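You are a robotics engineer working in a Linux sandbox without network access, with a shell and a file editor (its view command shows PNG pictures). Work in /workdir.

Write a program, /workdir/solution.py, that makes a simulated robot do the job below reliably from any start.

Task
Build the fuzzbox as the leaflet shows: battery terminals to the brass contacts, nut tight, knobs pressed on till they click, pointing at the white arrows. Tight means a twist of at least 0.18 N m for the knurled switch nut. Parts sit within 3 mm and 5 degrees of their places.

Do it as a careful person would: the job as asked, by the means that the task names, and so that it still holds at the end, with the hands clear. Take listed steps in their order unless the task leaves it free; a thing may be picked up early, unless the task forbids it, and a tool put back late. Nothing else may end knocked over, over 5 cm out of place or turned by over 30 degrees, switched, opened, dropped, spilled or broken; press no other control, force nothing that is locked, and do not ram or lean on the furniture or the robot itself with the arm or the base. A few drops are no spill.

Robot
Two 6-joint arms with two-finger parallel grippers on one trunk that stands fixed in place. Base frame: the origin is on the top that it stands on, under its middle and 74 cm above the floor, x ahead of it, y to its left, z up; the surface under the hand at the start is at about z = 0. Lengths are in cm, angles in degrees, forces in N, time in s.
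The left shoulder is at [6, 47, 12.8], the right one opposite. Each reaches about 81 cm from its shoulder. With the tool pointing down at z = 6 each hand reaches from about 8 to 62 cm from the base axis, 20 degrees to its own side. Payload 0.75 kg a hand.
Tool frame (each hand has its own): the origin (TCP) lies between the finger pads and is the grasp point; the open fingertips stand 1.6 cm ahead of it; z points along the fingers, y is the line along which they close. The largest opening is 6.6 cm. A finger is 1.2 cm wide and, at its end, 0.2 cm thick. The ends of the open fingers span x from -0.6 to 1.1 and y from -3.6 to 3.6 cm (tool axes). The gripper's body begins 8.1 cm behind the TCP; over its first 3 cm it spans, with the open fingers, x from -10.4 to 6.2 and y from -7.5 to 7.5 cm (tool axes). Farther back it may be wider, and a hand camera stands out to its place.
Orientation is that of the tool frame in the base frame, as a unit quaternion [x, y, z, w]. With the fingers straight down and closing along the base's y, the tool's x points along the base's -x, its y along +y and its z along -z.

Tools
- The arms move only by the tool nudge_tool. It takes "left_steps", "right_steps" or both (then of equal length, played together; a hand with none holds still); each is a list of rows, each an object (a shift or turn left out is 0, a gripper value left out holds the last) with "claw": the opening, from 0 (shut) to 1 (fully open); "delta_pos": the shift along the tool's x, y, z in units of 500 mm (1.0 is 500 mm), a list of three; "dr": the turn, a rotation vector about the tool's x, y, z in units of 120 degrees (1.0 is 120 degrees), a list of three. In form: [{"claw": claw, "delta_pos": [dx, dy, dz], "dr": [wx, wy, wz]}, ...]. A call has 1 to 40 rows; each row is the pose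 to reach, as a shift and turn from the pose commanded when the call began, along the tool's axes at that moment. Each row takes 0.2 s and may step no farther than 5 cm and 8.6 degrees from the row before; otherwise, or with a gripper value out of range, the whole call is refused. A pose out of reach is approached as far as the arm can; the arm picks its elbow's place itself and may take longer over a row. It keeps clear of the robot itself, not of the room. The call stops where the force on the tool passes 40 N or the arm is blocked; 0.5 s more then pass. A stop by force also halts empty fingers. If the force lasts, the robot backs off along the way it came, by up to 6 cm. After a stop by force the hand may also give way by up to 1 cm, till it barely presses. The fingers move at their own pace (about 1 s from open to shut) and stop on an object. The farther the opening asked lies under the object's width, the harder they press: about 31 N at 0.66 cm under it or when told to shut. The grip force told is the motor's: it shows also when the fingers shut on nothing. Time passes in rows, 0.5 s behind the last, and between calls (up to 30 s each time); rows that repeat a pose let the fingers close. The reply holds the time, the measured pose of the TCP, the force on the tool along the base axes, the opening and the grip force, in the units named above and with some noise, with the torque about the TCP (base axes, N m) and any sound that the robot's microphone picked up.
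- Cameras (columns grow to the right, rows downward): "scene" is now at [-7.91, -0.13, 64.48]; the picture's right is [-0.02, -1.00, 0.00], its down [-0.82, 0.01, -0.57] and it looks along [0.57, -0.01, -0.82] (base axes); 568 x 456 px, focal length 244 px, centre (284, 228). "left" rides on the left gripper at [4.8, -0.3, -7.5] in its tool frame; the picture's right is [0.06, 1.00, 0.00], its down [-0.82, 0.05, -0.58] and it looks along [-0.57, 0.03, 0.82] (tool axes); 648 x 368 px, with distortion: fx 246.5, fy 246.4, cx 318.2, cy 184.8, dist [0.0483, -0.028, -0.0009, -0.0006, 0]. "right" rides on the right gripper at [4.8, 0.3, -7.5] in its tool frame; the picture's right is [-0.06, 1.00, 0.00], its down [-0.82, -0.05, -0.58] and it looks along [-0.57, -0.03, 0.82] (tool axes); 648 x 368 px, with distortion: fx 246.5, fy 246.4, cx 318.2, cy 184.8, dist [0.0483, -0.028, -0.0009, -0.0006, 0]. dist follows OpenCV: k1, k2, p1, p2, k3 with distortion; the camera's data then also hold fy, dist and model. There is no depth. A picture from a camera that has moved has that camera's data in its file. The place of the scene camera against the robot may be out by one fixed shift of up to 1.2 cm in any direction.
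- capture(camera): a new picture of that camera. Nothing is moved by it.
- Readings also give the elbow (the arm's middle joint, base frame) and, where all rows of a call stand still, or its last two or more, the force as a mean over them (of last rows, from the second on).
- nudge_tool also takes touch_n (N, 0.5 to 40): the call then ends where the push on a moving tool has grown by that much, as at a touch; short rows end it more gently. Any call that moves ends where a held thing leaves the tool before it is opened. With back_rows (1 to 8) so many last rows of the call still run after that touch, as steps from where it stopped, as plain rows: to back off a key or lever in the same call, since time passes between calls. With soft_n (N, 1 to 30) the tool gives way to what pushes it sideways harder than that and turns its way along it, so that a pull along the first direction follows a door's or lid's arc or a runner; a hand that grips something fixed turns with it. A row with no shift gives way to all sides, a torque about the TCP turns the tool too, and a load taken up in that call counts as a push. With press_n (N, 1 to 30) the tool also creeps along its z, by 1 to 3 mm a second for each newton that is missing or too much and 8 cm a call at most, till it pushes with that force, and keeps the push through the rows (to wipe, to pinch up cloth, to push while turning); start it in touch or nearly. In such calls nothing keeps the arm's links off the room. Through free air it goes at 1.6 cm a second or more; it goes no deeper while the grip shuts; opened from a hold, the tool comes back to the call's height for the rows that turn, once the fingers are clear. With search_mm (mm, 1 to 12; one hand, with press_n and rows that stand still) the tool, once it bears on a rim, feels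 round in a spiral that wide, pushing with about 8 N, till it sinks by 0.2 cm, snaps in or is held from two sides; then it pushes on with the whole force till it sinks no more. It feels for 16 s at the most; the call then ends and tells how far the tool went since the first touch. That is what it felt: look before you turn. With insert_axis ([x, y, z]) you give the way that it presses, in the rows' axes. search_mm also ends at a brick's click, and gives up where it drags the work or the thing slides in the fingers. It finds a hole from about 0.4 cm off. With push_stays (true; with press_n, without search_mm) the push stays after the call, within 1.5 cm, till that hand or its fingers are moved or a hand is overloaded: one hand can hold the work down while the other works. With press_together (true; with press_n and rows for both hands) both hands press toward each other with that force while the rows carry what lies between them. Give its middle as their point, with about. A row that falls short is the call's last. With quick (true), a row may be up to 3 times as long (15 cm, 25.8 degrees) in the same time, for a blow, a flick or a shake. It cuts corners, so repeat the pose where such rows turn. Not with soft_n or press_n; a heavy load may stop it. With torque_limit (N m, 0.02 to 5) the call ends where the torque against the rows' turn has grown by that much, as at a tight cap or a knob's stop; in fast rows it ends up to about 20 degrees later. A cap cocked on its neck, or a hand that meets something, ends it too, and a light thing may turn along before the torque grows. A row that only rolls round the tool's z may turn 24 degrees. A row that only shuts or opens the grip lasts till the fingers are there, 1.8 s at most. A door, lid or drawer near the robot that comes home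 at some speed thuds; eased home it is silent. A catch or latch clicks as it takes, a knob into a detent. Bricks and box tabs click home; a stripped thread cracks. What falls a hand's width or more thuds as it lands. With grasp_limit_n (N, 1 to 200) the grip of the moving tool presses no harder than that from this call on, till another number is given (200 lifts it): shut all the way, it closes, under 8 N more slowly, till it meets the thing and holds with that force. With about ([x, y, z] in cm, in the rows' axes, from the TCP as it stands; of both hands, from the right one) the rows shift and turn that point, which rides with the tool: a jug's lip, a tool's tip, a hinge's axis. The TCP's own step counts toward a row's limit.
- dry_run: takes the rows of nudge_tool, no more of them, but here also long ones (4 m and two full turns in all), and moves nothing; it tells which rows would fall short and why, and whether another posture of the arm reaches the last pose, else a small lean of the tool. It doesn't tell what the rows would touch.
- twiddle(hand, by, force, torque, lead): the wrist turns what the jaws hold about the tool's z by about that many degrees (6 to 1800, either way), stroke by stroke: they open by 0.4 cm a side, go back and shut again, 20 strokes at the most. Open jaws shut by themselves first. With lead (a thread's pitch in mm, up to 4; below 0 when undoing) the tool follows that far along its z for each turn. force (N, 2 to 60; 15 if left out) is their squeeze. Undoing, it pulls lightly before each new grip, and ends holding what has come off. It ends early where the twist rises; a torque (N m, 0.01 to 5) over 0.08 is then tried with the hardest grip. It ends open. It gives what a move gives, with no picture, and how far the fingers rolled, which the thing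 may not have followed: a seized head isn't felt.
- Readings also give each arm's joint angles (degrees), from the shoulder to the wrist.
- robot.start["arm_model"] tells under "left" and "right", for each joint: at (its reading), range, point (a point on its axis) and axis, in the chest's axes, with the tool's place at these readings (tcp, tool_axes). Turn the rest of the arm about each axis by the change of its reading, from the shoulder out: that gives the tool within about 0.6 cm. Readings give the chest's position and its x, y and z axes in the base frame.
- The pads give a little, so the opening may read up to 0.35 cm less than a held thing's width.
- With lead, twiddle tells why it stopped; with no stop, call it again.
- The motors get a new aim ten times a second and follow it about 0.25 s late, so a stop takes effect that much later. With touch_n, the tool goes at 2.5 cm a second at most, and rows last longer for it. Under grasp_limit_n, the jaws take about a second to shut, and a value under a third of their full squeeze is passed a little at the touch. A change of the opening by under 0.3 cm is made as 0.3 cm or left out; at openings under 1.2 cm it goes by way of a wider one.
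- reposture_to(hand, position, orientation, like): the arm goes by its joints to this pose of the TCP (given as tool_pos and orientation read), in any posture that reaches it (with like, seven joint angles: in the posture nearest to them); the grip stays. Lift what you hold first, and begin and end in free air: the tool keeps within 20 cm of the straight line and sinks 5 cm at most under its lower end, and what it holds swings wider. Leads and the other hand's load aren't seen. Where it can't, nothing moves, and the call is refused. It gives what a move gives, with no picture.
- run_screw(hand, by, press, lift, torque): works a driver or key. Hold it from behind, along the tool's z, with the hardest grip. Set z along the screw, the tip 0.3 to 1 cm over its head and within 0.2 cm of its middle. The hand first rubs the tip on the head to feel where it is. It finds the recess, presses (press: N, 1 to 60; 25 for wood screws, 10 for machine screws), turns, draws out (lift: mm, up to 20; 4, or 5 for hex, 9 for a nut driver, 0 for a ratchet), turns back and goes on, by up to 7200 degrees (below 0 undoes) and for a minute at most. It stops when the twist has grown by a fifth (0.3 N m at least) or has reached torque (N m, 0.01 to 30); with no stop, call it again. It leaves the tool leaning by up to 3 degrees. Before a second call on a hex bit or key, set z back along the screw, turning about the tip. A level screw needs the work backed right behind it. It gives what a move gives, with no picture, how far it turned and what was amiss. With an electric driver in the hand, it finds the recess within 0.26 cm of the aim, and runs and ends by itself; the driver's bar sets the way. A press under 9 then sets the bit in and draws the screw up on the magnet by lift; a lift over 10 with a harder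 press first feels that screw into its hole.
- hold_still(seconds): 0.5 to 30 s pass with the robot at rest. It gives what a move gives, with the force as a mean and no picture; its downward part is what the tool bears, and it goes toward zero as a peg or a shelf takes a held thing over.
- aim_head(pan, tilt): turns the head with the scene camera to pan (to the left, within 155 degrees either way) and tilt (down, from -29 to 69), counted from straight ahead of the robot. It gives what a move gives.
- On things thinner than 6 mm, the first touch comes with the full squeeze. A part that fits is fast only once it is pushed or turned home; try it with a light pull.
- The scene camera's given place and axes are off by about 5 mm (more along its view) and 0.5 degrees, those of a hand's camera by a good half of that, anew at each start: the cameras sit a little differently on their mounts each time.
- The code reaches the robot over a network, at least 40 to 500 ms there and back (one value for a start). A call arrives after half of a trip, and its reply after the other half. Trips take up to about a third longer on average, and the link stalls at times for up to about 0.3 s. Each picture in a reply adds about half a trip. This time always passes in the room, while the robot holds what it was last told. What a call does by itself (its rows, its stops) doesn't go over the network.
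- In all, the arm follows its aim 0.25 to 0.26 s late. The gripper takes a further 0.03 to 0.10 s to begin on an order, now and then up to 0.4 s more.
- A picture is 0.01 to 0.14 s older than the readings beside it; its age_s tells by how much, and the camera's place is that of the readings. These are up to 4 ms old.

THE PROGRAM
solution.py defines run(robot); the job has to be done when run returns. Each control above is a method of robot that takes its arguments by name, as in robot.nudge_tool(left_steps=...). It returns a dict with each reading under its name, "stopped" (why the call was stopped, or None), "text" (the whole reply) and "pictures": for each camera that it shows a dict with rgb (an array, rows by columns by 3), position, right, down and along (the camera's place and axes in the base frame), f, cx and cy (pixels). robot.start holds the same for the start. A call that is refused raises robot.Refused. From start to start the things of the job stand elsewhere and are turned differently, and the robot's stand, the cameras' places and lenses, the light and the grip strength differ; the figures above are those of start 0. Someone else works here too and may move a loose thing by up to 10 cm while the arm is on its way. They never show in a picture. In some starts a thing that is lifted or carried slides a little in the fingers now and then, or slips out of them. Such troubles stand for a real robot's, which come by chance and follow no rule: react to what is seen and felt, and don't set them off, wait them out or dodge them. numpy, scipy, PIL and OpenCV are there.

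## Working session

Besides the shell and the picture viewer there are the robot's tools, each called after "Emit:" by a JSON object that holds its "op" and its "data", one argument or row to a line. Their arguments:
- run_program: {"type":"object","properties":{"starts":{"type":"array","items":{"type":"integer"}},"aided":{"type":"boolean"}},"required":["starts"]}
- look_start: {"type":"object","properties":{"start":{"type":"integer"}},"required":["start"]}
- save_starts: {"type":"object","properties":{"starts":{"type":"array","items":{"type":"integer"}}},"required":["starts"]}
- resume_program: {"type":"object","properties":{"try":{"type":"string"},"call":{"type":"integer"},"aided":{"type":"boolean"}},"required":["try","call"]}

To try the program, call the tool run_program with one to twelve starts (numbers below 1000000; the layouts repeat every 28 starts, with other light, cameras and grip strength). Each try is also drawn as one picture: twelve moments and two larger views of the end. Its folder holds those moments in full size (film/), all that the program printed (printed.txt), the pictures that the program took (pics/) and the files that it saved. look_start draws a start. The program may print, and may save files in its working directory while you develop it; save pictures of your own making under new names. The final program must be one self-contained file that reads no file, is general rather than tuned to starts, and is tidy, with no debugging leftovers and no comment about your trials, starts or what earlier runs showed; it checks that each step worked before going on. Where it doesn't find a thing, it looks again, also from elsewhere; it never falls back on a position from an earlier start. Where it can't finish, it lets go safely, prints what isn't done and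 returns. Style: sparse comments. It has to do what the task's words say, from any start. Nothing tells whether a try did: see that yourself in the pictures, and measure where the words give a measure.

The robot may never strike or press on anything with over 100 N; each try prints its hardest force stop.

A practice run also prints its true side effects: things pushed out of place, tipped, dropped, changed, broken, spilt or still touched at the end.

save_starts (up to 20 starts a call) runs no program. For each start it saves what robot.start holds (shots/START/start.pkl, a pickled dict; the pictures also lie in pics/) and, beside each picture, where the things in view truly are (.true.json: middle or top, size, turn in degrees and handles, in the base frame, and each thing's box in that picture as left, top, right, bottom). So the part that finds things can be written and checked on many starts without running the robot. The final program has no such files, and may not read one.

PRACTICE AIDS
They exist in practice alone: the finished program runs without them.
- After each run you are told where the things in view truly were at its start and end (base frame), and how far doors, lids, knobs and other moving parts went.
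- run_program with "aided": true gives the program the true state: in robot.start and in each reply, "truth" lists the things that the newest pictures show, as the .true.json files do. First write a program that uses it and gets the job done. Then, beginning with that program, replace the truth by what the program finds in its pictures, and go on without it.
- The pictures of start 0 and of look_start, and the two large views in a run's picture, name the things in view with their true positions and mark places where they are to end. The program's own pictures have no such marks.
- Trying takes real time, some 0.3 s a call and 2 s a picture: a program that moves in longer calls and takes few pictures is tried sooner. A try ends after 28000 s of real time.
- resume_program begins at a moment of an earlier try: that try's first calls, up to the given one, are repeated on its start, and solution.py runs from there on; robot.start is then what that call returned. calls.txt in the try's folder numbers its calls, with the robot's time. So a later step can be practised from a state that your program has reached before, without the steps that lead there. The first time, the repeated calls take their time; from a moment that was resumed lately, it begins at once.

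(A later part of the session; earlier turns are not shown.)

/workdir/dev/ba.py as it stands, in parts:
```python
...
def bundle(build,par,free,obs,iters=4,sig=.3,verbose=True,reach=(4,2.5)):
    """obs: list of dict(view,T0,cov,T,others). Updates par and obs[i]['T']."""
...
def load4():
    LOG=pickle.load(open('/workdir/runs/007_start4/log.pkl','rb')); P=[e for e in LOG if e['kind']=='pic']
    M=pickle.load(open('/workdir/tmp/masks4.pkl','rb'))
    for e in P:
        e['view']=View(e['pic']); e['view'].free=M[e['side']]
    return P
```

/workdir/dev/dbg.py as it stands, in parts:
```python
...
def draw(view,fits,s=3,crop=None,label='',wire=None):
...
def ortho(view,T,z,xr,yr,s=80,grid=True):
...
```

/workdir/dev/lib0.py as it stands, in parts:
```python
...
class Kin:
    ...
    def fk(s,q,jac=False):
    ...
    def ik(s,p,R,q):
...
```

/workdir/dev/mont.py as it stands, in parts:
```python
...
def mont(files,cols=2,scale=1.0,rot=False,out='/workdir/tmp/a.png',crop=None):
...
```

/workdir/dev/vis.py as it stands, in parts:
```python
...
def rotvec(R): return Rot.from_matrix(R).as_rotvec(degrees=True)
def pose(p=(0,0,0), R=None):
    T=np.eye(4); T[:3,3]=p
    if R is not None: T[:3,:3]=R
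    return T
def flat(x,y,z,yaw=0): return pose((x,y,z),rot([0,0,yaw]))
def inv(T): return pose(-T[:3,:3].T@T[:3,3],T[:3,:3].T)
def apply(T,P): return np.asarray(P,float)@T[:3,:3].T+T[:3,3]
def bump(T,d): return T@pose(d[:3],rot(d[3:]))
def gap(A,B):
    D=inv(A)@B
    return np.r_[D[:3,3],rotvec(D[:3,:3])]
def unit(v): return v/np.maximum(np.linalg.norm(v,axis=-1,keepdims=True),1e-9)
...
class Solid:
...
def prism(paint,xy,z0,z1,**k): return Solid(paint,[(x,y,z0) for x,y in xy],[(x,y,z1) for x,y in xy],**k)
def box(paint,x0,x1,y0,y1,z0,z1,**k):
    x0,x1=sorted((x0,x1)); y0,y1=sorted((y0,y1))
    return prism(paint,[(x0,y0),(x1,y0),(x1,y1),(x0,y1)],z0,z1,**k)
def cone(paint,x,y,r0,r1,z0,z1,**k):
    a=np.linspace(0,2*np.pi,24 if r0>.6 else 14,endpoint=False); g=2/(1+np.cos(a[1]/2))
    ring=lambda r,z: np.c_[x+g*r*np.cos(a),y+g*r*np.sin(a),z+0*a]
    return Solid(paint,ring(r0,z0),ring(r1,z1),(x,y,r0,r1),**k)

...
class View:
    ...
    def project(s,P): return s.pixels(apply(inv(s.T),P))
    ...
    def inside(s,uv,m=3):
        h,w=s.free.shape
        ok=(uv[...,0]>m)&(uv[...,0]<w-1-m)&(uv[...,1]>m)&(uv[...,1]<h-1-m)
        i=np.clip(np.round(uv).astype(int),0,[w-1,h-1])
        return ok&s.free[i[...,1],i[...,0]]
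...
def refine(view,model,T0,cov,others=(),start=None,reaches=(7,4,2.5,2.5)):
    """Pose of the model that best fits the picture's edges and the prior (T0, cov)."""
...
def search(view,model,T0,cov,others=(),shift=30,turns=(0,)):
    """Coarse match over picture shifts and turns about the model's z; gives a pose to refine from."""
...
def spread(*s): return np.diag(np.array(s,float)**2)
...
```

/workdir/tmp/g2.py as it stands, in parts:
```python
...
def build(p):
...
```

View /workdir/tmp/a.png

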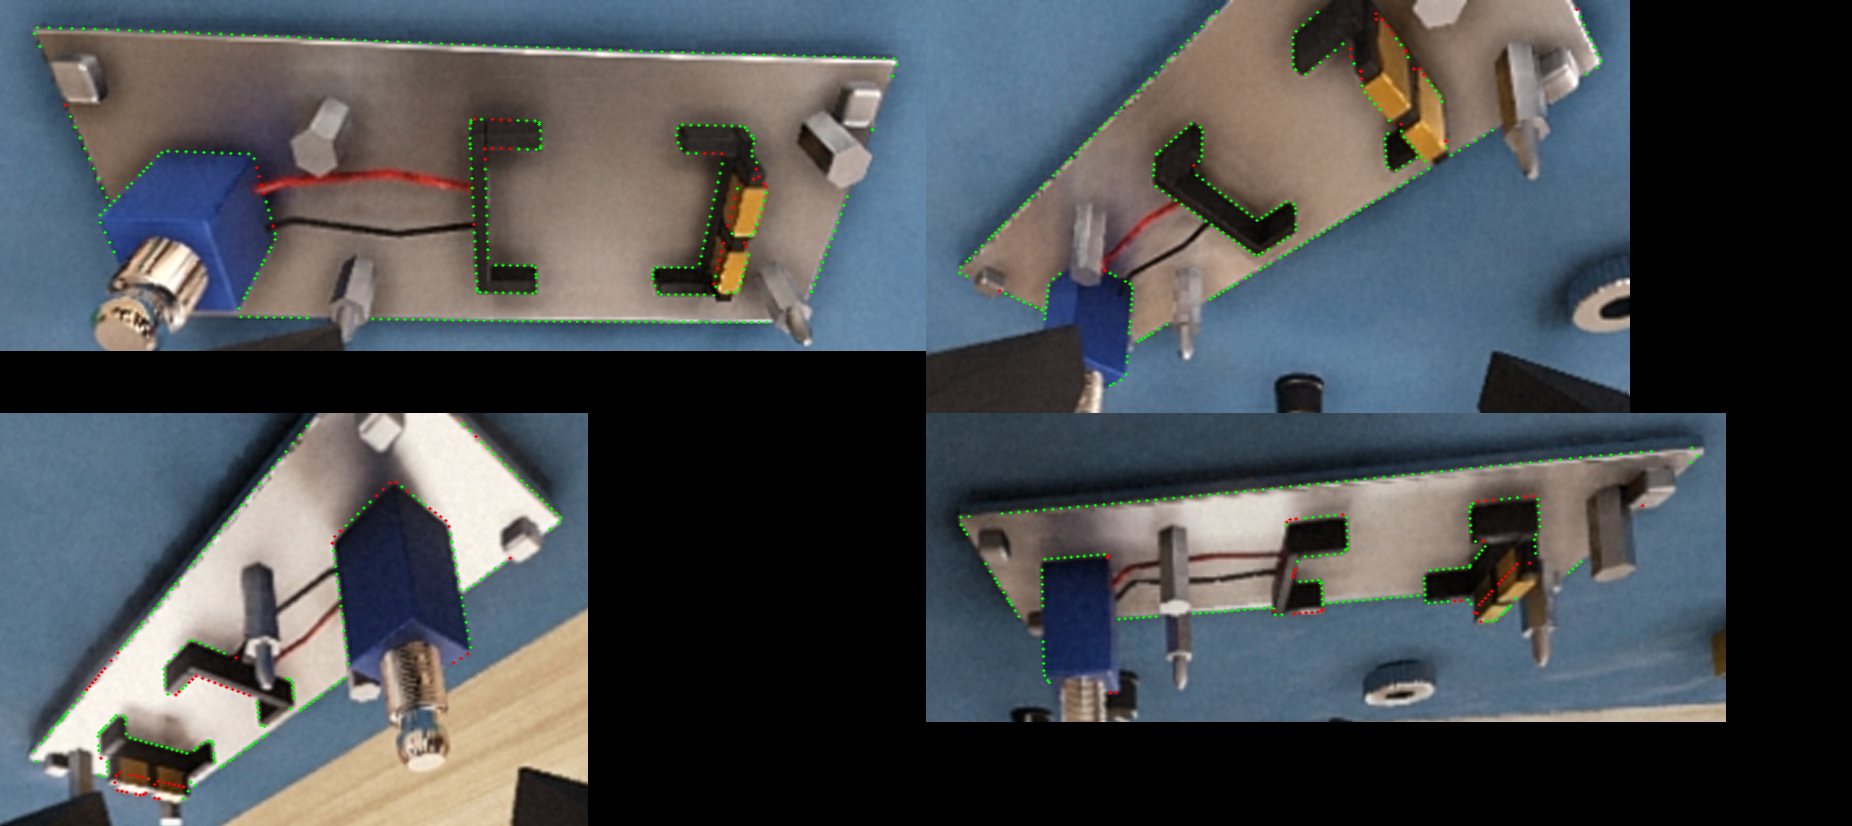

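```bash
cd /workdir; cat > tmp/k1.py <<'EOF'
import sys; sys.path.insert(0,'dev')
from ba import *
from lib0 import Kin
from scipy.optimize import least_squares
P=load4(); par,res=pickle.load(open('tmp/base_ba.pkl','rb'))
st=pickle.load(open('shots/4/start.pkl','rb')); T0=flat(27.5,4,1.1,-90)
for side in ('left','right'):
    K=Kin(st,side); D=[]
    tool=lambda r: pose(r[side+'_tool_pos'],Rot.from_quat(r[side+'_orientation']).as_matrix())
    Ms=[inv(tool(e['r']))@e['view'].told for e in P if e['side']==side]
    M=pose(np.median([m[:3,3] for m in Ms],0),Rot.from_matrix([m[:3,:3] for m in Ms]).mean().as_matrix()); print(side,M[:3,3].round(3).tolist(),M[:3,:3].T.round(4).tolist())
    for i,T,info,share in res:
        e=P[i]
        if e['side']!=side or share<.7: continue
        cam=T0@inv(T)@e['view'].told
        rd=e['view'].told@inv(M); q=K.ik(rd[:3,3],rd[:3,:3],np.array(e['r'][side+'_joint angles'])[K.IDX])
        tr=cam@inv(M); qt=K.ik(tr[:3,3],tr[:3,:3],q)
        print(i,q.round(0),qt-q,tr[:3,3]-rd[:3,3],rotvec(tr[:3,:3]@rd[:3,:3].T))
        D.append((q,cam,info,T,e['view'].told))
    def F(x,q):
        p,R=K.fk(q+x[:6]); return bump(pose(p,R)@M,x[6:12])
    def r(x):
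        o=[]
        for q,cam,info,T,told in D:
            d=gap(F(x,q),cam); o+=list(d/[.1,.1,.1,.3,.3,.3])
        return np.r_[o,x[:6]/3,x[6:9]/.2,x[9:12]/.3]
    s=least_squares(r,np.zeros(12)); print(s.x)
    E=np.array([gap(F(s.x,q)@inv(M),cam@inv(M)) for q,cam,*_ in D]); print('rms tool',E.std(0))
EOF
python3 tmp/k1.py
```

```text
left [4.811, -0.324, -7.535] [[0.0595, 0.9982, -0.0001], [-0.8163, 0.0486, -0.5756], [-0.5746, 0.0344, 0.8177]]
0 [58. 33. 68.  6. 84. 58.] [-1.32  0.64 -1.81  1.02  3.42 -2.8 ] [0.45 0.72 0.49] [ 0.87  2.2  -1.64]
1 [ 69.  25.  83. -13.  70.  72.] [-1.13 -0.12 -0.61  1.04  2.48 -2.95] [0.36 0.85 0.32] [ 1.84  1.54 -0.96]
2 [ 80.  22.  93. -36.  66.  95.] [-0.86 -0.33 -0.09  0.79  1.92 -2.5 ] [0.47 0.9  0.22] [2.41 0.57 0.08]
3 [65. 19. 90. -5. 60. 22.] [-0.91 -0.44  0.04  0.36  2.13 -2.25] [0.29 0.97 0.19] [ 1.78  0.67 -1.02]
4 [ 73.   4. 119. -38.  28.  57.] [-1.12 -0.7   0.78  0.46  1.35 -2.32] [ 0.71  1.19 -0.14] [ 2.13 -0.66  0.21]
5 [ 66.  37.  59.  -3.  91. -24.] [-1.67  0.21 -1.14  1.47  2.75 -3.38] [0.63 0.88 0.47] [ 0.95  2.54 -1.44]
6 [ 59.  17.  95.  11.  54. -36.] [-1.88  0.21 -0.88  1.72  3.4  -3.68] [0.49 0.95 0.18] [ 1.18  1.96 -1.68]
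7 [ 48.   4. 122.  57.  33. -85.] [-2.28  0.22 -0.41  0.87  4.02 -3.2 ] [0.23 0.66 0.16] [-0.44  1.14 -2.29]
8 [ 55.  24.  82.  18.  72. -85.] [-1.9   1.   -2.06  1.25  4.21 -3.21] [0.68 0.83 0.37] [ 0.67  2.35 -2.12]
9 [  44.   25.   88.   39.   73. -105.] [-1.78  1.23 -2.09  0.51  4.19 -2.4 ] [0.66 0.8  0.39] [-0.57  1.74 -2.38]
10 [  56.   33.   68.   16.   87. -116.] [-1.48  1.52 -3.16  0.66  4.51 -2.59] [0.76 0.67 0.51] [ 0.87  2.17 -2.11]
12 [66. 25. 79. -8. 73. 68.] [-1.24 -0.08 -0.69  1.09  2.5  -3.06] [0.39 0.85 0.35] [ 1.53  1.68 -1.23]
13 [ 66.  28.  74.  -8.  81. 112.] [-0.94  1.3  -2.73  0.55  4.23 -2.39] [0.42 0.56 0.35] [ 2.53  1.83 -0.78]
14 [ 64.  28.  77.  -1.  80. 154.] [-1.17  1.97 -3.79  0.74  5.24 -2.8 ] [0.55 0.47 0.37] [ 2.64  2.47 -1.34]
15 [66. 27. 79. -7. 73. 68.] [-1.17 -0.03 -0.74  1.    2.54 -2.95] [0.37 0.81 0.36] [ 1.54  1.67 -1.19]
16 [58. 23. 87.  2. 72. 57.] [-1.14  0.3  -1.24  0.72  3.04 -2.69] [0.3  0.69 0.42] [ 1.22  1.82 -1.4 ]
17 [ 74.  15. 104. -32.  58.  90.] [-0.75 -0.3  -0.12  0.5   2.12 -2.23] [0.37 0.92 0.23] [ 2.37  0.38 -0.02]
18 [ 62.  24.  84.  -1.  74. -27.] [-1.74  0.29 -1.2   1.44  3.12 -3.48] [0.54 0.87 0.41] [ 1.2   2.45 -1.28]
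19 [ 52.   7. 115.  27.  40. -56.] [-2.06  0.22 -0.76  1.5   3.71 -3.68] [0.3  0.83 0.11] [ 0.69  1.74 -1.91]
20 [63. 18. 93. -8. 66. 66.] [-1.04 -0.07 -0.62  0.67  2.47 -2.66] [0.28 0.8  0.31] [ 1.64  1.34 -1.06]
21 [ 62.  21.  88.  -6.  76. 134.] [-0.92  1.61 -2.93  0.42  4.54 -2.42] [0.41 0.46 0.31] [ 2.77  2.1  -0.9 ]
22 [63. 19. 94. -8. 65. 65.] [-1.02 -0.06 -0.69  0.71  2.57 -2.74] [0.27 0.79 0.34] [ 1.67  1.41 -1.12]
[-1.34  0.89 -0.93  0.89  2.51 -2.86  0.06  0.17 -0.58 -0.36 -0.4  -0.26]
rms tool [0.07 0.06 0.06 0.39 0.29 0.13]
right [4.809, 0.285, -7.458] [[-0.0599, 0.9982, 0.0003], [-0.8162, -0.0488, -0.5756], [-0.5746, -0.0347, 0.8177]]
61 [62. 47. 43.  6. 95. 62.] [-1.73  0.95 -2.3   3.67  3.81 -0.06] [ 0.09 -0.66  0.53] [-0.32  4.38 -1.06]
62 [ 71.  37.  63. -13.  78.  73.] [-1.73  0.   -0.62  3.8   2.64 -0.74] [ 0.05 -0.87  0.08] [-0.74  4.15 -2.13]
63 [ 81.  33.  75. -34.  72.  91.] [-1.62 -0.51  0.43  3.58  1.44 -0.44] [ 0.31 -1.2  -0.35] [-0.81  3.34 -3.06]
64 [68. 30. 73. -6. 67. 25.] [-1.76 -0.47  0.28  3.58  2.74 -0.62] [ 0.03 -1.2   0.04] [-1.1   4.09 -2.08]
65 [ 75.  13. 107. -36.  32.  56.] [-1.83 -0.84  1.07  4.45  1.4  -1.32] [ 0.67 -1.6  -0.52] [-0.97  3.18 -3.66]
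66 [ 68.  60.  17.  -3. 111. -22.] [-2.1  -5.95 11.03  3.41 -3.6  -0.71] [ 0.37 -1.45  0.4 ] [-0.05  3.75 -0.7 ]
67 [ 63.  27.  80.   9.  59. -31.] [-2.3  -0.74  1.03  3.83  2.43 -1.27] [ 0.25 -1.36  0.12] [-0.51  4.26 -1.79]
68 [ 55.  12. 111.  51.  30. -75.] [-2.8  -0.33  0.97  4.44  3.53 -2.06] [ 0.43 -1.09  0.07] [ 1.02  4.45 -1.37]
69 [ 59.  34.  66.  18.  77. -79.] [-2.55 -0.04 -0.07  3.24  3.16 -1.07] [ 0.64 -1.25  0.42] [-0.34  4.16 -1.07]
70 [ 48.  34.  75.  39.  74. -98.] [-2.42  0.42 -0.44  2.7   3.34 -0.27] [ 0.74 -1.03  0.57] [ 0.49  3.98 -1.01]
71 [  59.   46.   46.   17.   96. -110.] [-2.36  0.52 -1.24  2.76  3.2  -0.67] [ 0.87 -1.08  0.56] [-0.28  3.56 -0.8 ]
73 [68. 37. 58. -7. 82. 69.] [-1.71  0.06 -0.7   3.71  2.71 -0.6 ] [ 0.02 -0.81  0.17] [-0.56  4.19 -1.73]
74 [ 69.  42.  50.  -7.  91. 113.] [-1.39  2.11 -4.23  2.75  4.76 -0.08] [ 0.2  -0.4   0.18] [-1.4   3.53 -1.87]
75 [ 66.  41.  56.  -2.  88. 156.] [-2.26  1.93 -3.97  3.7   4.47 -0.83] [ 0.65 -0.41  0.34] [-0.62  4.45 -1.82]
76 [68. 39. 59. -7. 81. 70.] [-1.64 -0.04 -0.55  3.52  2.63 -0.54] [ 0.01 -0.82  0.21] [-0.61  3.98 -1.86]
77 [ 94.  34.  80. -54.  79. 111.] [-1.73 -0.99  1.08  3.49  0.61  0.06] [ 0.79 -1.43 -0.46] [-0.55  2.96 -3.64]
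78 [ 83.   6. 125. -85.  30. 110.] [-2.   -1.28  0.65  5.92  0.61 -2.31] [ 1.36 -1.62 -0.13] [-0.21  2.7  -4.92]
79 [67. 34. 64. -3. 75. 23.] [-1.83 -0.28  0.02  3.55  2.87 -0.55] [ 0.07 -1.13  0.12] [-1.03  4.21 -1.88]
[-2.01  0.09  0.03  3.27  2.07 -0.5   0.11 -0.05 -0.53  0.26  0.38  0.24]
rms tool [0.11 0.05 0.08 0.56 0.43 0.3 ]
```

```bash
cd /workdir; cat > tmp/k2.py <<'EOF'
import sys; sys.path.insert(0,'dev')
from ba import *
from lib0 import Kin
LOG=pickle.load(open('runs/007_start4/log.pkl','rb'))
st=pickle.load(open('shots/4/start.pkl','rb'))
for side in ('left','right'):
    K=Kin(st,side); X=[]
    for e in LOG:
        if e['kind']=='move' and e['side']==side:
            q=np.array(e['r'][side+'_joint angles'])[K.IDX]
            X.append(np.r_[q-e['q0'],e['qc']-q,q, np.hypot(*(np.array(e['r'][side+'_tool_pos'][:2])-K.pt[0,:2]))])
    X=np.array(X)
    for j in range(6):
        for nm,m in (('+big',X[:,j]>4),('+',(X[:,j]>.7)&(X[:,j]<=4)),('-',(X[:,j]<-.7)&(X[:,j]>=-4)),('-big',X[:,j]<-4)):
            if m.sum()>2:
                c=np.polyfit(X[m,18]-50,X[m,6+j],1)
                print(side[0],j,nm,m.sum(),'%.2f sd %.2f'%(X[m,6+j].mean(),X[m,6+j].std()),'slope/10cm %.2f'%(c[0]*10) if j in(1,2) else '',end=' | ')
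        print()
EOF
python3 tmp/k2.py
```

```text
l 0 +big 16 0.26 sd 0.13  | l 0 + 9 0.17 sd 0.09  | l 0 - 3 0.05 sd 0.12  | l 0 -big 16 -0.19 sd 0.20  | 
l 1 +big 12 -0.01 sd 0.22 slope/10cm -0.04 | l 1 + 18 -0.17 sd 0.15 slope/10cm -0.16 | l 1 - 11 -1.63 sd 0.86 slope/10cm -0.48 | l 1 -big 16 -2.10 sd 0.34 slope/10cm -0.47 | 
l 2 +big 22 0.16 sd 0.23 slope/10cm -0.04 | l 2 + 32 0.08 sd 0.28 slope/10cm 0.21 | l 2 - 20 -0.97 sd 0.21 slope/10cm -0.22 | l 2 -big 16 -1.03 sd 0.34 slope/10cm -0.19 | 
l 3 +big 20 0.38 sd 0.33  | l 3 + 7 0.22 sd 0.19  | l 3 - 9 -0.15 sd 0.29  | l 3 -big 21 -0.38 sd 0.33  | 
l 4 +big 20 0.42 sd 0.19  | l 4 + 36 0.42 sd 0.21  | l 4 - 33 -0.33 sd 0.26  | l 4 -big 23 -0.22 sd 0.32  | 
l 5 +big 23 0.45 sd 0.26  | l 5 + 8 0.30 sd 0.15  | l 5 - 16 -0.21 sd 0.21  | l 5 -big 24 -0.35 sd 0.25  | 
r 0 +big 15 0.22 sd 0.12  | r 0 + 7 0.09 sd 0.09  | r 0 - 3 -0.03 sd 0.16  | r 0 -big 14 -0.25 sd 0.14  | 
r 1 +big 13 0.13 sd 0.58 slope/10cm 0.10 | r 1 + 8 -0.34 sd 0.34 slope/10cm -0.28 | r 1 - 5 -1.28 sd 0.99 slope/10cm -0.87 | r 1 -big 18 -2.14 sd 0.71 slope/10cm -0.29 | 
r 2 +big 22 0.22 sd 0.29 slope/10cm 0.01 | r 2 + 22 0.12 sd 0.27 slope/10cm 0.06 | r 2 - 20 -0.80 sd 0.44 slope/10cm -0.04 | r 2 -big 14 -1.41 sd 1.35 slope/10cm -0.47 | 
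r 3 +big 19 0.36 sd 0.37  | r 3 + 5 0.33 sd 0.19  | r 3 - 10 -0.18 sd 0.38  | r 3 -big 21 -0.34 sd 0.32  | 
r 4 +big 17 0.59 sd 0.63  | r 4 + 22 0.33 sd 0.28  | r 4 - 26 -0.24 sd 0.28  | r 4 -big 20 -0.19 sd 0.43  | 
r 5 +big 21 0.33 sd 0.25  | r 5 + 11 0.17 sd 0.31  | r 5 - 13 -0.26 sd 0.23  | r 5 -big 22 -0.38 sd 0.30  | 
```

```bash
cd /workdir; cat > tmp/g3.py <<'EOF'
import sys; sys.path.insert(0,'dev')
from ba import *
P=load4(); par,res=pickle.load(open('tmp/base_ba.pkl','rb')); TT={i:T for i,T,_,_ in res}
def elev(i,x,y,z0,z1,w=.9,s=110):
    v=P[i]['view']; T=TT[i]; e=apply(inv(T),v.T[:3,3]); d=unit(np.array([x-e[0],y-e[1],0])); u=np.array([d[1],-d[0],0])
    a=np.arange(-w,w,1/s); z=np.arange(z1,z0,-1/s); A,Z=np.meshgrid(a,z)
    uv=v.project(apply(T,np.array([x,y,0])+A[...,None]*u+Z[...,None]*np.array([0,0,1]))).astype(np.float32)
    im=cv2.remap(v.rgb[...,::-1].copy(),uv[...,0],uv[...,1],cv2.INTER_CUBIC)
    for zz in np.arange(np.ceil(z0*2)/2,z1,.5):
        for aa in (-.5,0,.5): cv2.drawMarker(im,(int((aa+w)*s),int((z1-zz)*s)),(0,0,255) if zz%1==0 else (0,255,255),0,6,1)
    cv2.putText(im,f'{i} u={u[0]:.1f},{u[1]:.1f} e{np.degrees(np.arctan2(e[2]-(z0+z1)/2,np.hypot(x-e[0],y-e[1]))):.0f}',(2,12),0,.45,(0,255,0),1)
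    return im
ims=[elev(i,-6.8,1.65,0.2,3.8) for i in (77,78,68,7,17,2,4,19,21)]+[elev(i,3.05,1.65,0.2,3.8) for i in (77,68,70,7,9,2,4,63,65)]+[elev(i,5.62,0,2.7,6.3) for i in (77,78,68,70,7,9,63,65,2)]
mont(ims,9)
EOF
python3 tmp/g3.py
```

```text
(no output)
```

View /workdir/tmp/a.png

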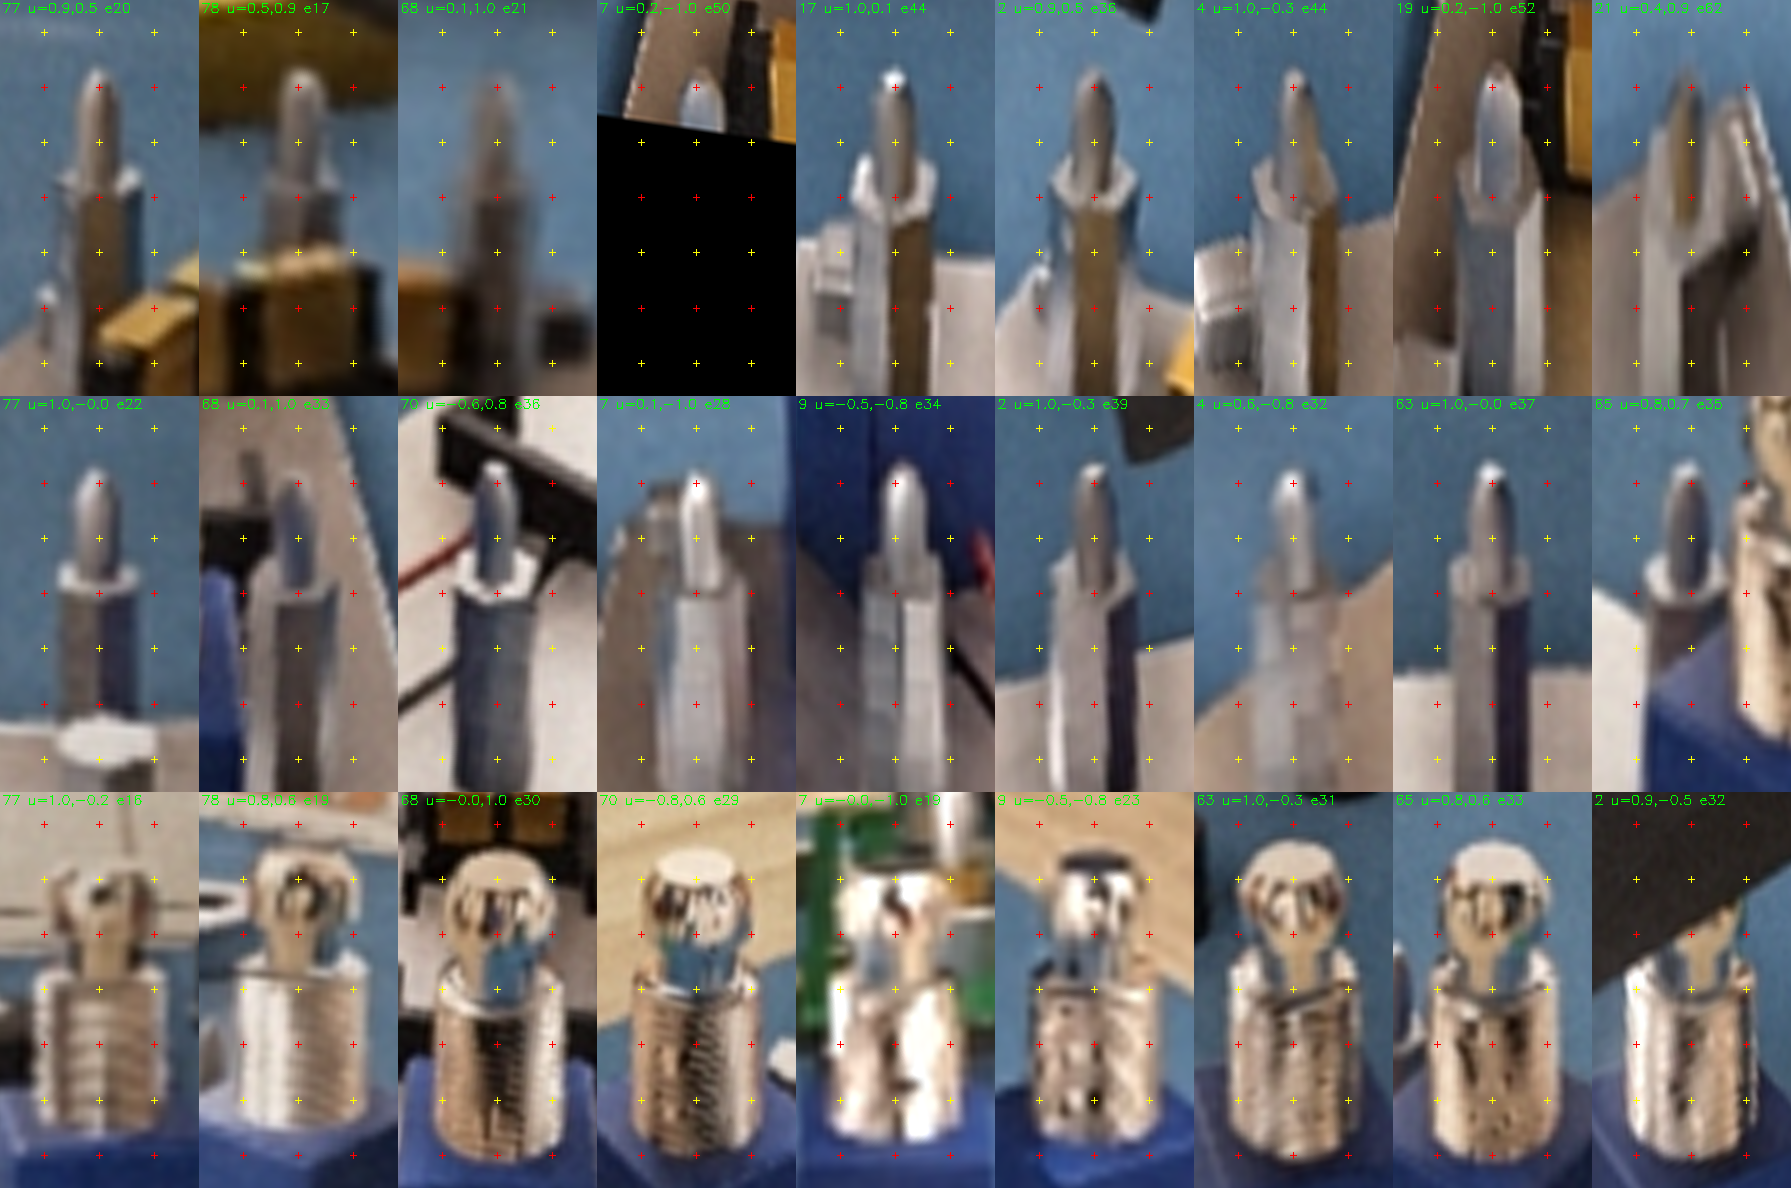

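```bash
cd /workdir
cat >> tmp/k1.py <<'EOF'
    for i,e in enumerate(P):
        if e['side']==side:
            rd=e['view'].told@inv(M); q=K.ik(rd[:3,3],rd[:3,:3],np.array(e['r'][side+'_joint angles'])[K.IDX])
            CAL=globals().setdefault('CAL',{}); CAL[i]=F(s.x,q)
pickle.dump(CAL,open('tmp/cal4.pkl','wb'))
EOF
python3 tmp/k1.py >/dev/null; cat > tmp/g4.py <<'EOF'
import sys; sys.path.insert(0,'dev')
from ba import *
P=load4(); CAL=pickle.load(open('tmp/cal4.pkl','rb'))
for i,e in enumerate(P): e['view'].T=CAL[i]
board=[([box('board',-31,31,-14,14,-1,0)],flat(34,4,.5,-90))]
ims=[]
def f(i,model,T0,z,xr,yr,s):
    v=P[i]['view']; cov=spread(.5,.5,.3,1,1,3)
    T,sc=search(v,model,T0,cov,board,20,range(-4,5,2)); r=refine(v,model,T0,cov,board,T)
    print(i,r.share,r.count,gap(T0,r.T)); return ortho(v,r.T,z,xr,yr,s)
a=[f(26,[box('orange',-8,8,-2.9,2.9,0,3.4)],flat(32.7,29.5,1.1,4),3.4,(-8.5,8.5),(-3.3,3.3),70),
 f(35,[box('yellow',-2.4,2.1,-1.32,1.32,0,1.75)],flat(35,22.1,1.1,-177)@flat(0,0,0,180),1.75,(-3,3),(-3.3,3.3),70)]
b=[f(45,[box('green',-5.5,5.5,-2.2,2.2,0,.2)],flat(26.5,-17,2.1,-90),.2,(-8.5,8.5),(-3.3,3.3),70),
 f(42,[cone('can',0,0,1.4,1.4,0,1.2)],flat(38.5,10,1.1,0),1.2,(-3,3),(-3.3,3.3),70)]
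c=[f(47,[box('green',-5.5,5.5,-2.2,2.2,0,.2)],flat(26.5,-17,2.1,-90),.2,(-8.5,8.5),(-3.3,3.3),70),
 f(80,[cone('black',0,0,1,.85,0,1.7)],flat(37.5,-2,1.1,-65),1.7,(-3,3),(-3.3,3.3),70)]
cv2.imwrite('tmp/a.png',np.vstack([np.hstack(x) for x in (a,b,c)]))
EOF
python3 tmp/g4.py
```

```text
26 0.9732620320855615 182 [-0.38  0.14 -0.29  0.14  0.66  0.67]
35 0.7169811320754716 38 [-0.19  0.21 -0.15 -0.22 -0.11  0.51]
45 0.9836065573770492 180 [-0.14 -0.22 -0.11 -0.32  0.38 -0.5 ]
42 1.0 49 [ 0.03  0.26 -0.88 -0.15 -0.13  0.08]
47 0.9130434782608695 147 [ 0.02 -0.34 -0.15 -0.81 -0.31 -0.31]
80 0.8076923076923077 21 [ 0.23 -0.2   0.45  0.56 -0.11 -0.  ]
```

View /workdir/tmp/a.png

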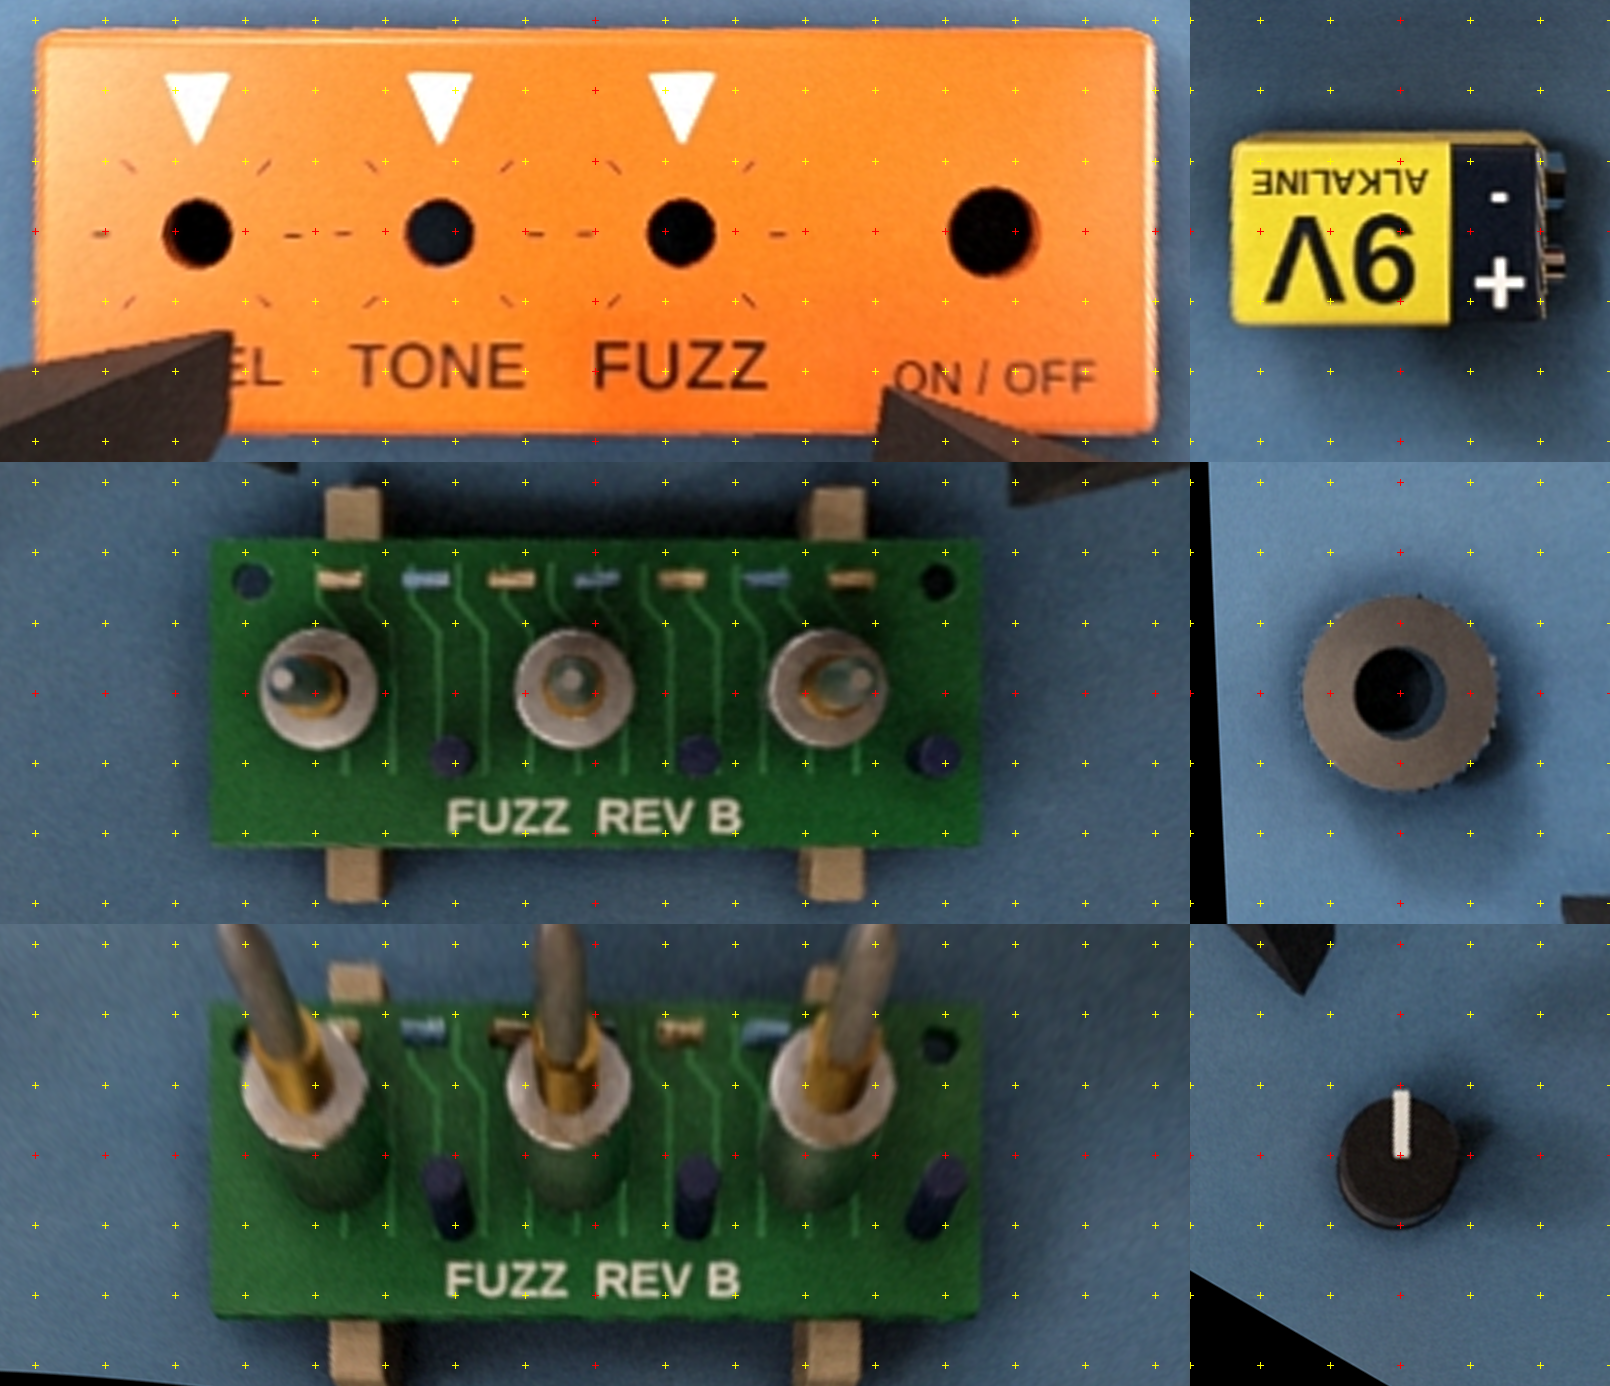

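```bash
cd /workdir; cat > tmp/g5.py <<'EOF'
import sys; sys.path.insert(0,'dev')
from ba import *
P=load4(); CAL=pickle.load(open('tmp/cal4.pkl','rb'))
for i,e in enumerate(P): e['view'].T=CAL[i]
G=globals()
def ground(z=0): return box('board',-20,20,-20,20,z-1,z,edges=False)
def run(name,build,par,free,items,show,tilt=.6):
    obs=[]
    for i,T0 in items:
        v=P[i]['view']; cov=spread(.4,.4,.15,tilt,tilt,3)
        if not v.inside(v.project(T0[:3,3]),-30): continue
        T,sc=search(v,build(par),T0,cov,(),24,range(-4,5,2)); r=refine(v,build(par),T0,cov,(),T)
        obs.append(dict(view=v,T0=T0,cov=cov,T=r.T,i=i))
    print(name); bundle(build,par,free.split(),obs,6,verbose=False)
    print([(o['i'],round(float(o['fit'].share),2),round(float(o['fit'].rms),2)) for o in obs]); print(np.median([gap(o['T0'],o['T']) for o in obs],0))
    return [draw(o['view'],[o['fit']],2.2 if name in('cover','pcb') else 4,label=str(o['i'])) for o in obs if o['i'] in show]
def cover(p):
    G.update(p); m=[ground(),Solid('orange',[(-8+c,-2.9,0),(8-c,-2.9,0),(8,-2.9+c,0),(8,2.9-c,0),(8-c,2.9,0),(-8+c,2.9,0),(-8,2.9-c,0),(-8,-2.9+c,0)][:0] or [(-L,-W,0),(L,-W,0),(L,W,0),(-L,W,0)],[(-L1,-W1,H),(L1,-W1,H),(L1,W1,H),(-L1,W1,H)])]
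    for x in (x1,x2,x3): m+=[cone('hole',x,0,r1,r1,H,H+.005),prism('white',[(x,a0),(x+aw,a1),(x-aw,a1)],H,H+.005)]
    return m+[cone('hole',x4,0,r4,r4,H,H+.005)]
ims=run('cover',cover,dict(c=.1,L=8,W=2.9,L1=7.95,W1=2.87,H=3.4,x1=-5.68,x2=-2.22,x3=1.23,x4=5.68,r1=.46,r4=.62,a0=1.2,a1=2.25,aw=.48),'L1 W1 x1 x2 x3 x4 r1 r4 a0 a1 aw',[(i,flat(32.7,29.5,1.1,4)) for i in range(23,33)],(25,31))
def pcb(p):
    G.update(p); m=[ground(-1),box('green',-5.5,5.5,-pw,pw,0,.16)]
    for x in (x1,x2,x3): m+=[cone('none',x,0,cr,cr,.16,ch-.03,edges=False),cone('can',x,0,cr,cr,ch-.03,ch),cone('brass',x,0,br,br,ch,bh),cone('steel',x,0,sr,sr,bh,2.55),cone('steel',x,0,sr,.15,2.55,2.9)]
    for s in (1,-1): m+=[cone('hole',s*hx,hy,hr,hr,.16,.165),box('wood',s*3.05,s*3.85,-2.95,2.95,-1,0,edges=False)]
    for x in (-2,1.45,4.7): m+=[cone('none',x,-.85,.3,.3,.16,1.,edges=False)]
    return m
ims+=run('pcb',pcb,dict(pw=2.2,x1=-3.8,x2=-.3,x3=3.15,cr=.8,ch=.9,br=.4,bh=1.4,sr=.3,hx=4.9,hy=1.6,hr=.27),'pw x1 x2 x3 cr ch br bh sr hx hy hr',[(i,flat(26.5,-17,2.1,-90)) for i in range(45,61)],(47,51))
def batt(p):
    G.update(p)
    return [ground(),box('yellow',b0,b1,-bw,bw,0,bh),box('black',b0,bm,-bw,bw,bh,bh+.005),box('none',-2.4,b0,-1,1,.45,1.3,edges=False),box('none',-.55,2.05,-1.1,1.1,bh,bh+.005,edges=False)]
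ims+=run('batt',batt,dict(b0=-2.05,b1=2.4,bm=-.72,bw=1.3,bh=1.75),'b0 b1 bm bw',[(i,flat(35,22.1,1.1,-177)) for i in [25,26,27]+list(range(33,42))],(36,34))
def knob(p):
    G.update(p)
    return [ground(),cone('black',0,0,sr,sr,0,sh),cone('black',0,0,k0,k1,sh,kh),box('white',-pw,pw,p0,p1,kh,kh+.01)]
KN=[flat(37.5,-2,1.1,-65),flat(41.9,-6.8,1.1,86),flat(38.6,-16.3,1.1,-95)]
ims+=run('knob',knob,dict(sr=1.,sh=.3,k0=.9,k1=.85,kh=1.7,pw=.115,p0=-.03,p1=.92),'sr sh k0 k1 pw p0 p1',[(i,KN[0]) for i in (80,81,82,83,76,77,78,79,73,62,63,64)],(81,82))
def nut(p):
    G.update(p)
    return [ground(),cone('none',0,0,1.4,1.4,0,1.18,edges=False),cone('can',0,0,nr,nr,1.18,1.2),cone('hole',0,0,hr,hr,1.2,1.21)]
ims+=run('nut',nut,dict(nr=1.4,hr=.65),'nr hr',[(i,flat(38.5,10,1.1,0)) for i in (42,43,44,1,3,4,12,15,20)],(43,))
mont(ims,3)
EOF
python3 tmp/g5.py
```

```text
cover
L1=8.085(0.016) W1=2.912(0.007) x1=-5.730(0.015) x2=-2.211(0.013) x3=1.280(0.012) x4=5.739(0.016) r1=0.476(0.003) r4=0.618(0.007) a0=1.221(0.019) a1=2.305(0.007) aw=0.493(0.007)
[(23, 0.96, 0.25), (24, 0.8, 0.24), (25, 0.83, 0.29), (26, 0.96, 0.35), (27, 0.87, 0.46), (28, 0.85, 0.29), (29, 0.94, 0.27), (30, 0.91, 0.22), (31, 0.86, 0.4), (32, 0.89, 0.23)]
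[-0.2   0.1  -0.31  0.21  0.06  0.64]
pcb
pw=2.196(0.002) x1=-3.702(0.007) x2=-0.307(0.007) x3=3.095(0.006) cr=0.797(0.003) ch=1.172(0.009) br=0.405(0.004) bh=1.673(0.013) sr=0.277(0.004) hx=4.892(0.007) hy=1.594(0.007) hr=0.257(0.005)
[(45, 0.96, 0.32), (46, 0.94, 0.31), (47, 0.9, 0.43), (48, 0.93, 0.38), (49, 0.74, 0.41), (52, 0.87, 0.43), (53, 0.73, 0.38), (54, 0.65, 0.47), (55, 0.76, 0.45), (56, 0.93, 0.37), (57, 0.98, 0.36), (58, 0.99, 0.25), (59, 1.0, 0.28), (60, 0.97, 0.34)]
[-0.07 -0.3  -0.06  0.07  0.15 -0.37]
batt
b0=-1.883(0.097) b1=2.546(0.097) bm=-0.517(0.097) bw=1.278(0.006)
[(25, 0.86, 0.41), (26, 0.94, 0.26), (27, 0.58, 0.3), (33, 0.93, 0.36), (34, 0.92, 0.37), (35, 0.91, 0.24), (36, 0.98, 0.29), (37, 0.94, 0.36), (38, 0.97, 0.34), (39, 0.79, 0.35), (40, 0.81, 0.24), (41, 0.86, 0.4)]
[ 0.01 -0.19 -0.03  0.14 -0.15  0.75]
knob
sr=0.954(0.018) sh=0.124(0.062) k0=1.002(0.018) k1=0.894(0.009) pw=0.115(0.007) p0=0.019(0.019) p1=1.012(0.024)
[(80, 0.93, 0.31), (81, 1.0, 0.41), (82, 0.98, 0.45), (83, 1.0, 0.2), (76, 1.0, 0.54), (77, 0.47, 0.55), (78, 0.92, 0.48), (73, 1.0, 0.42), (62, 0.96, 0.41), (63, 0.86, 0.44)]
[ 0.26 -0.26 -0.09  0.    0.18  0.01]
nut
nr=1.317(0.020) hr=0.607(0.300)
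[(42, 0.83, 0.23), (43, 1.0, 0.09), (44, 1.0, 0.06), (1, 1.0, 0.12), (3, 1.0, 0.08), (4, 1.0, 0.1), (12, 1.0, 0.11), (15, 1.0, 0.14), (20, 1.0, 0.11)]
[-0.24 -0.01 -0.09 -0.03  0.07  0.  ]
```

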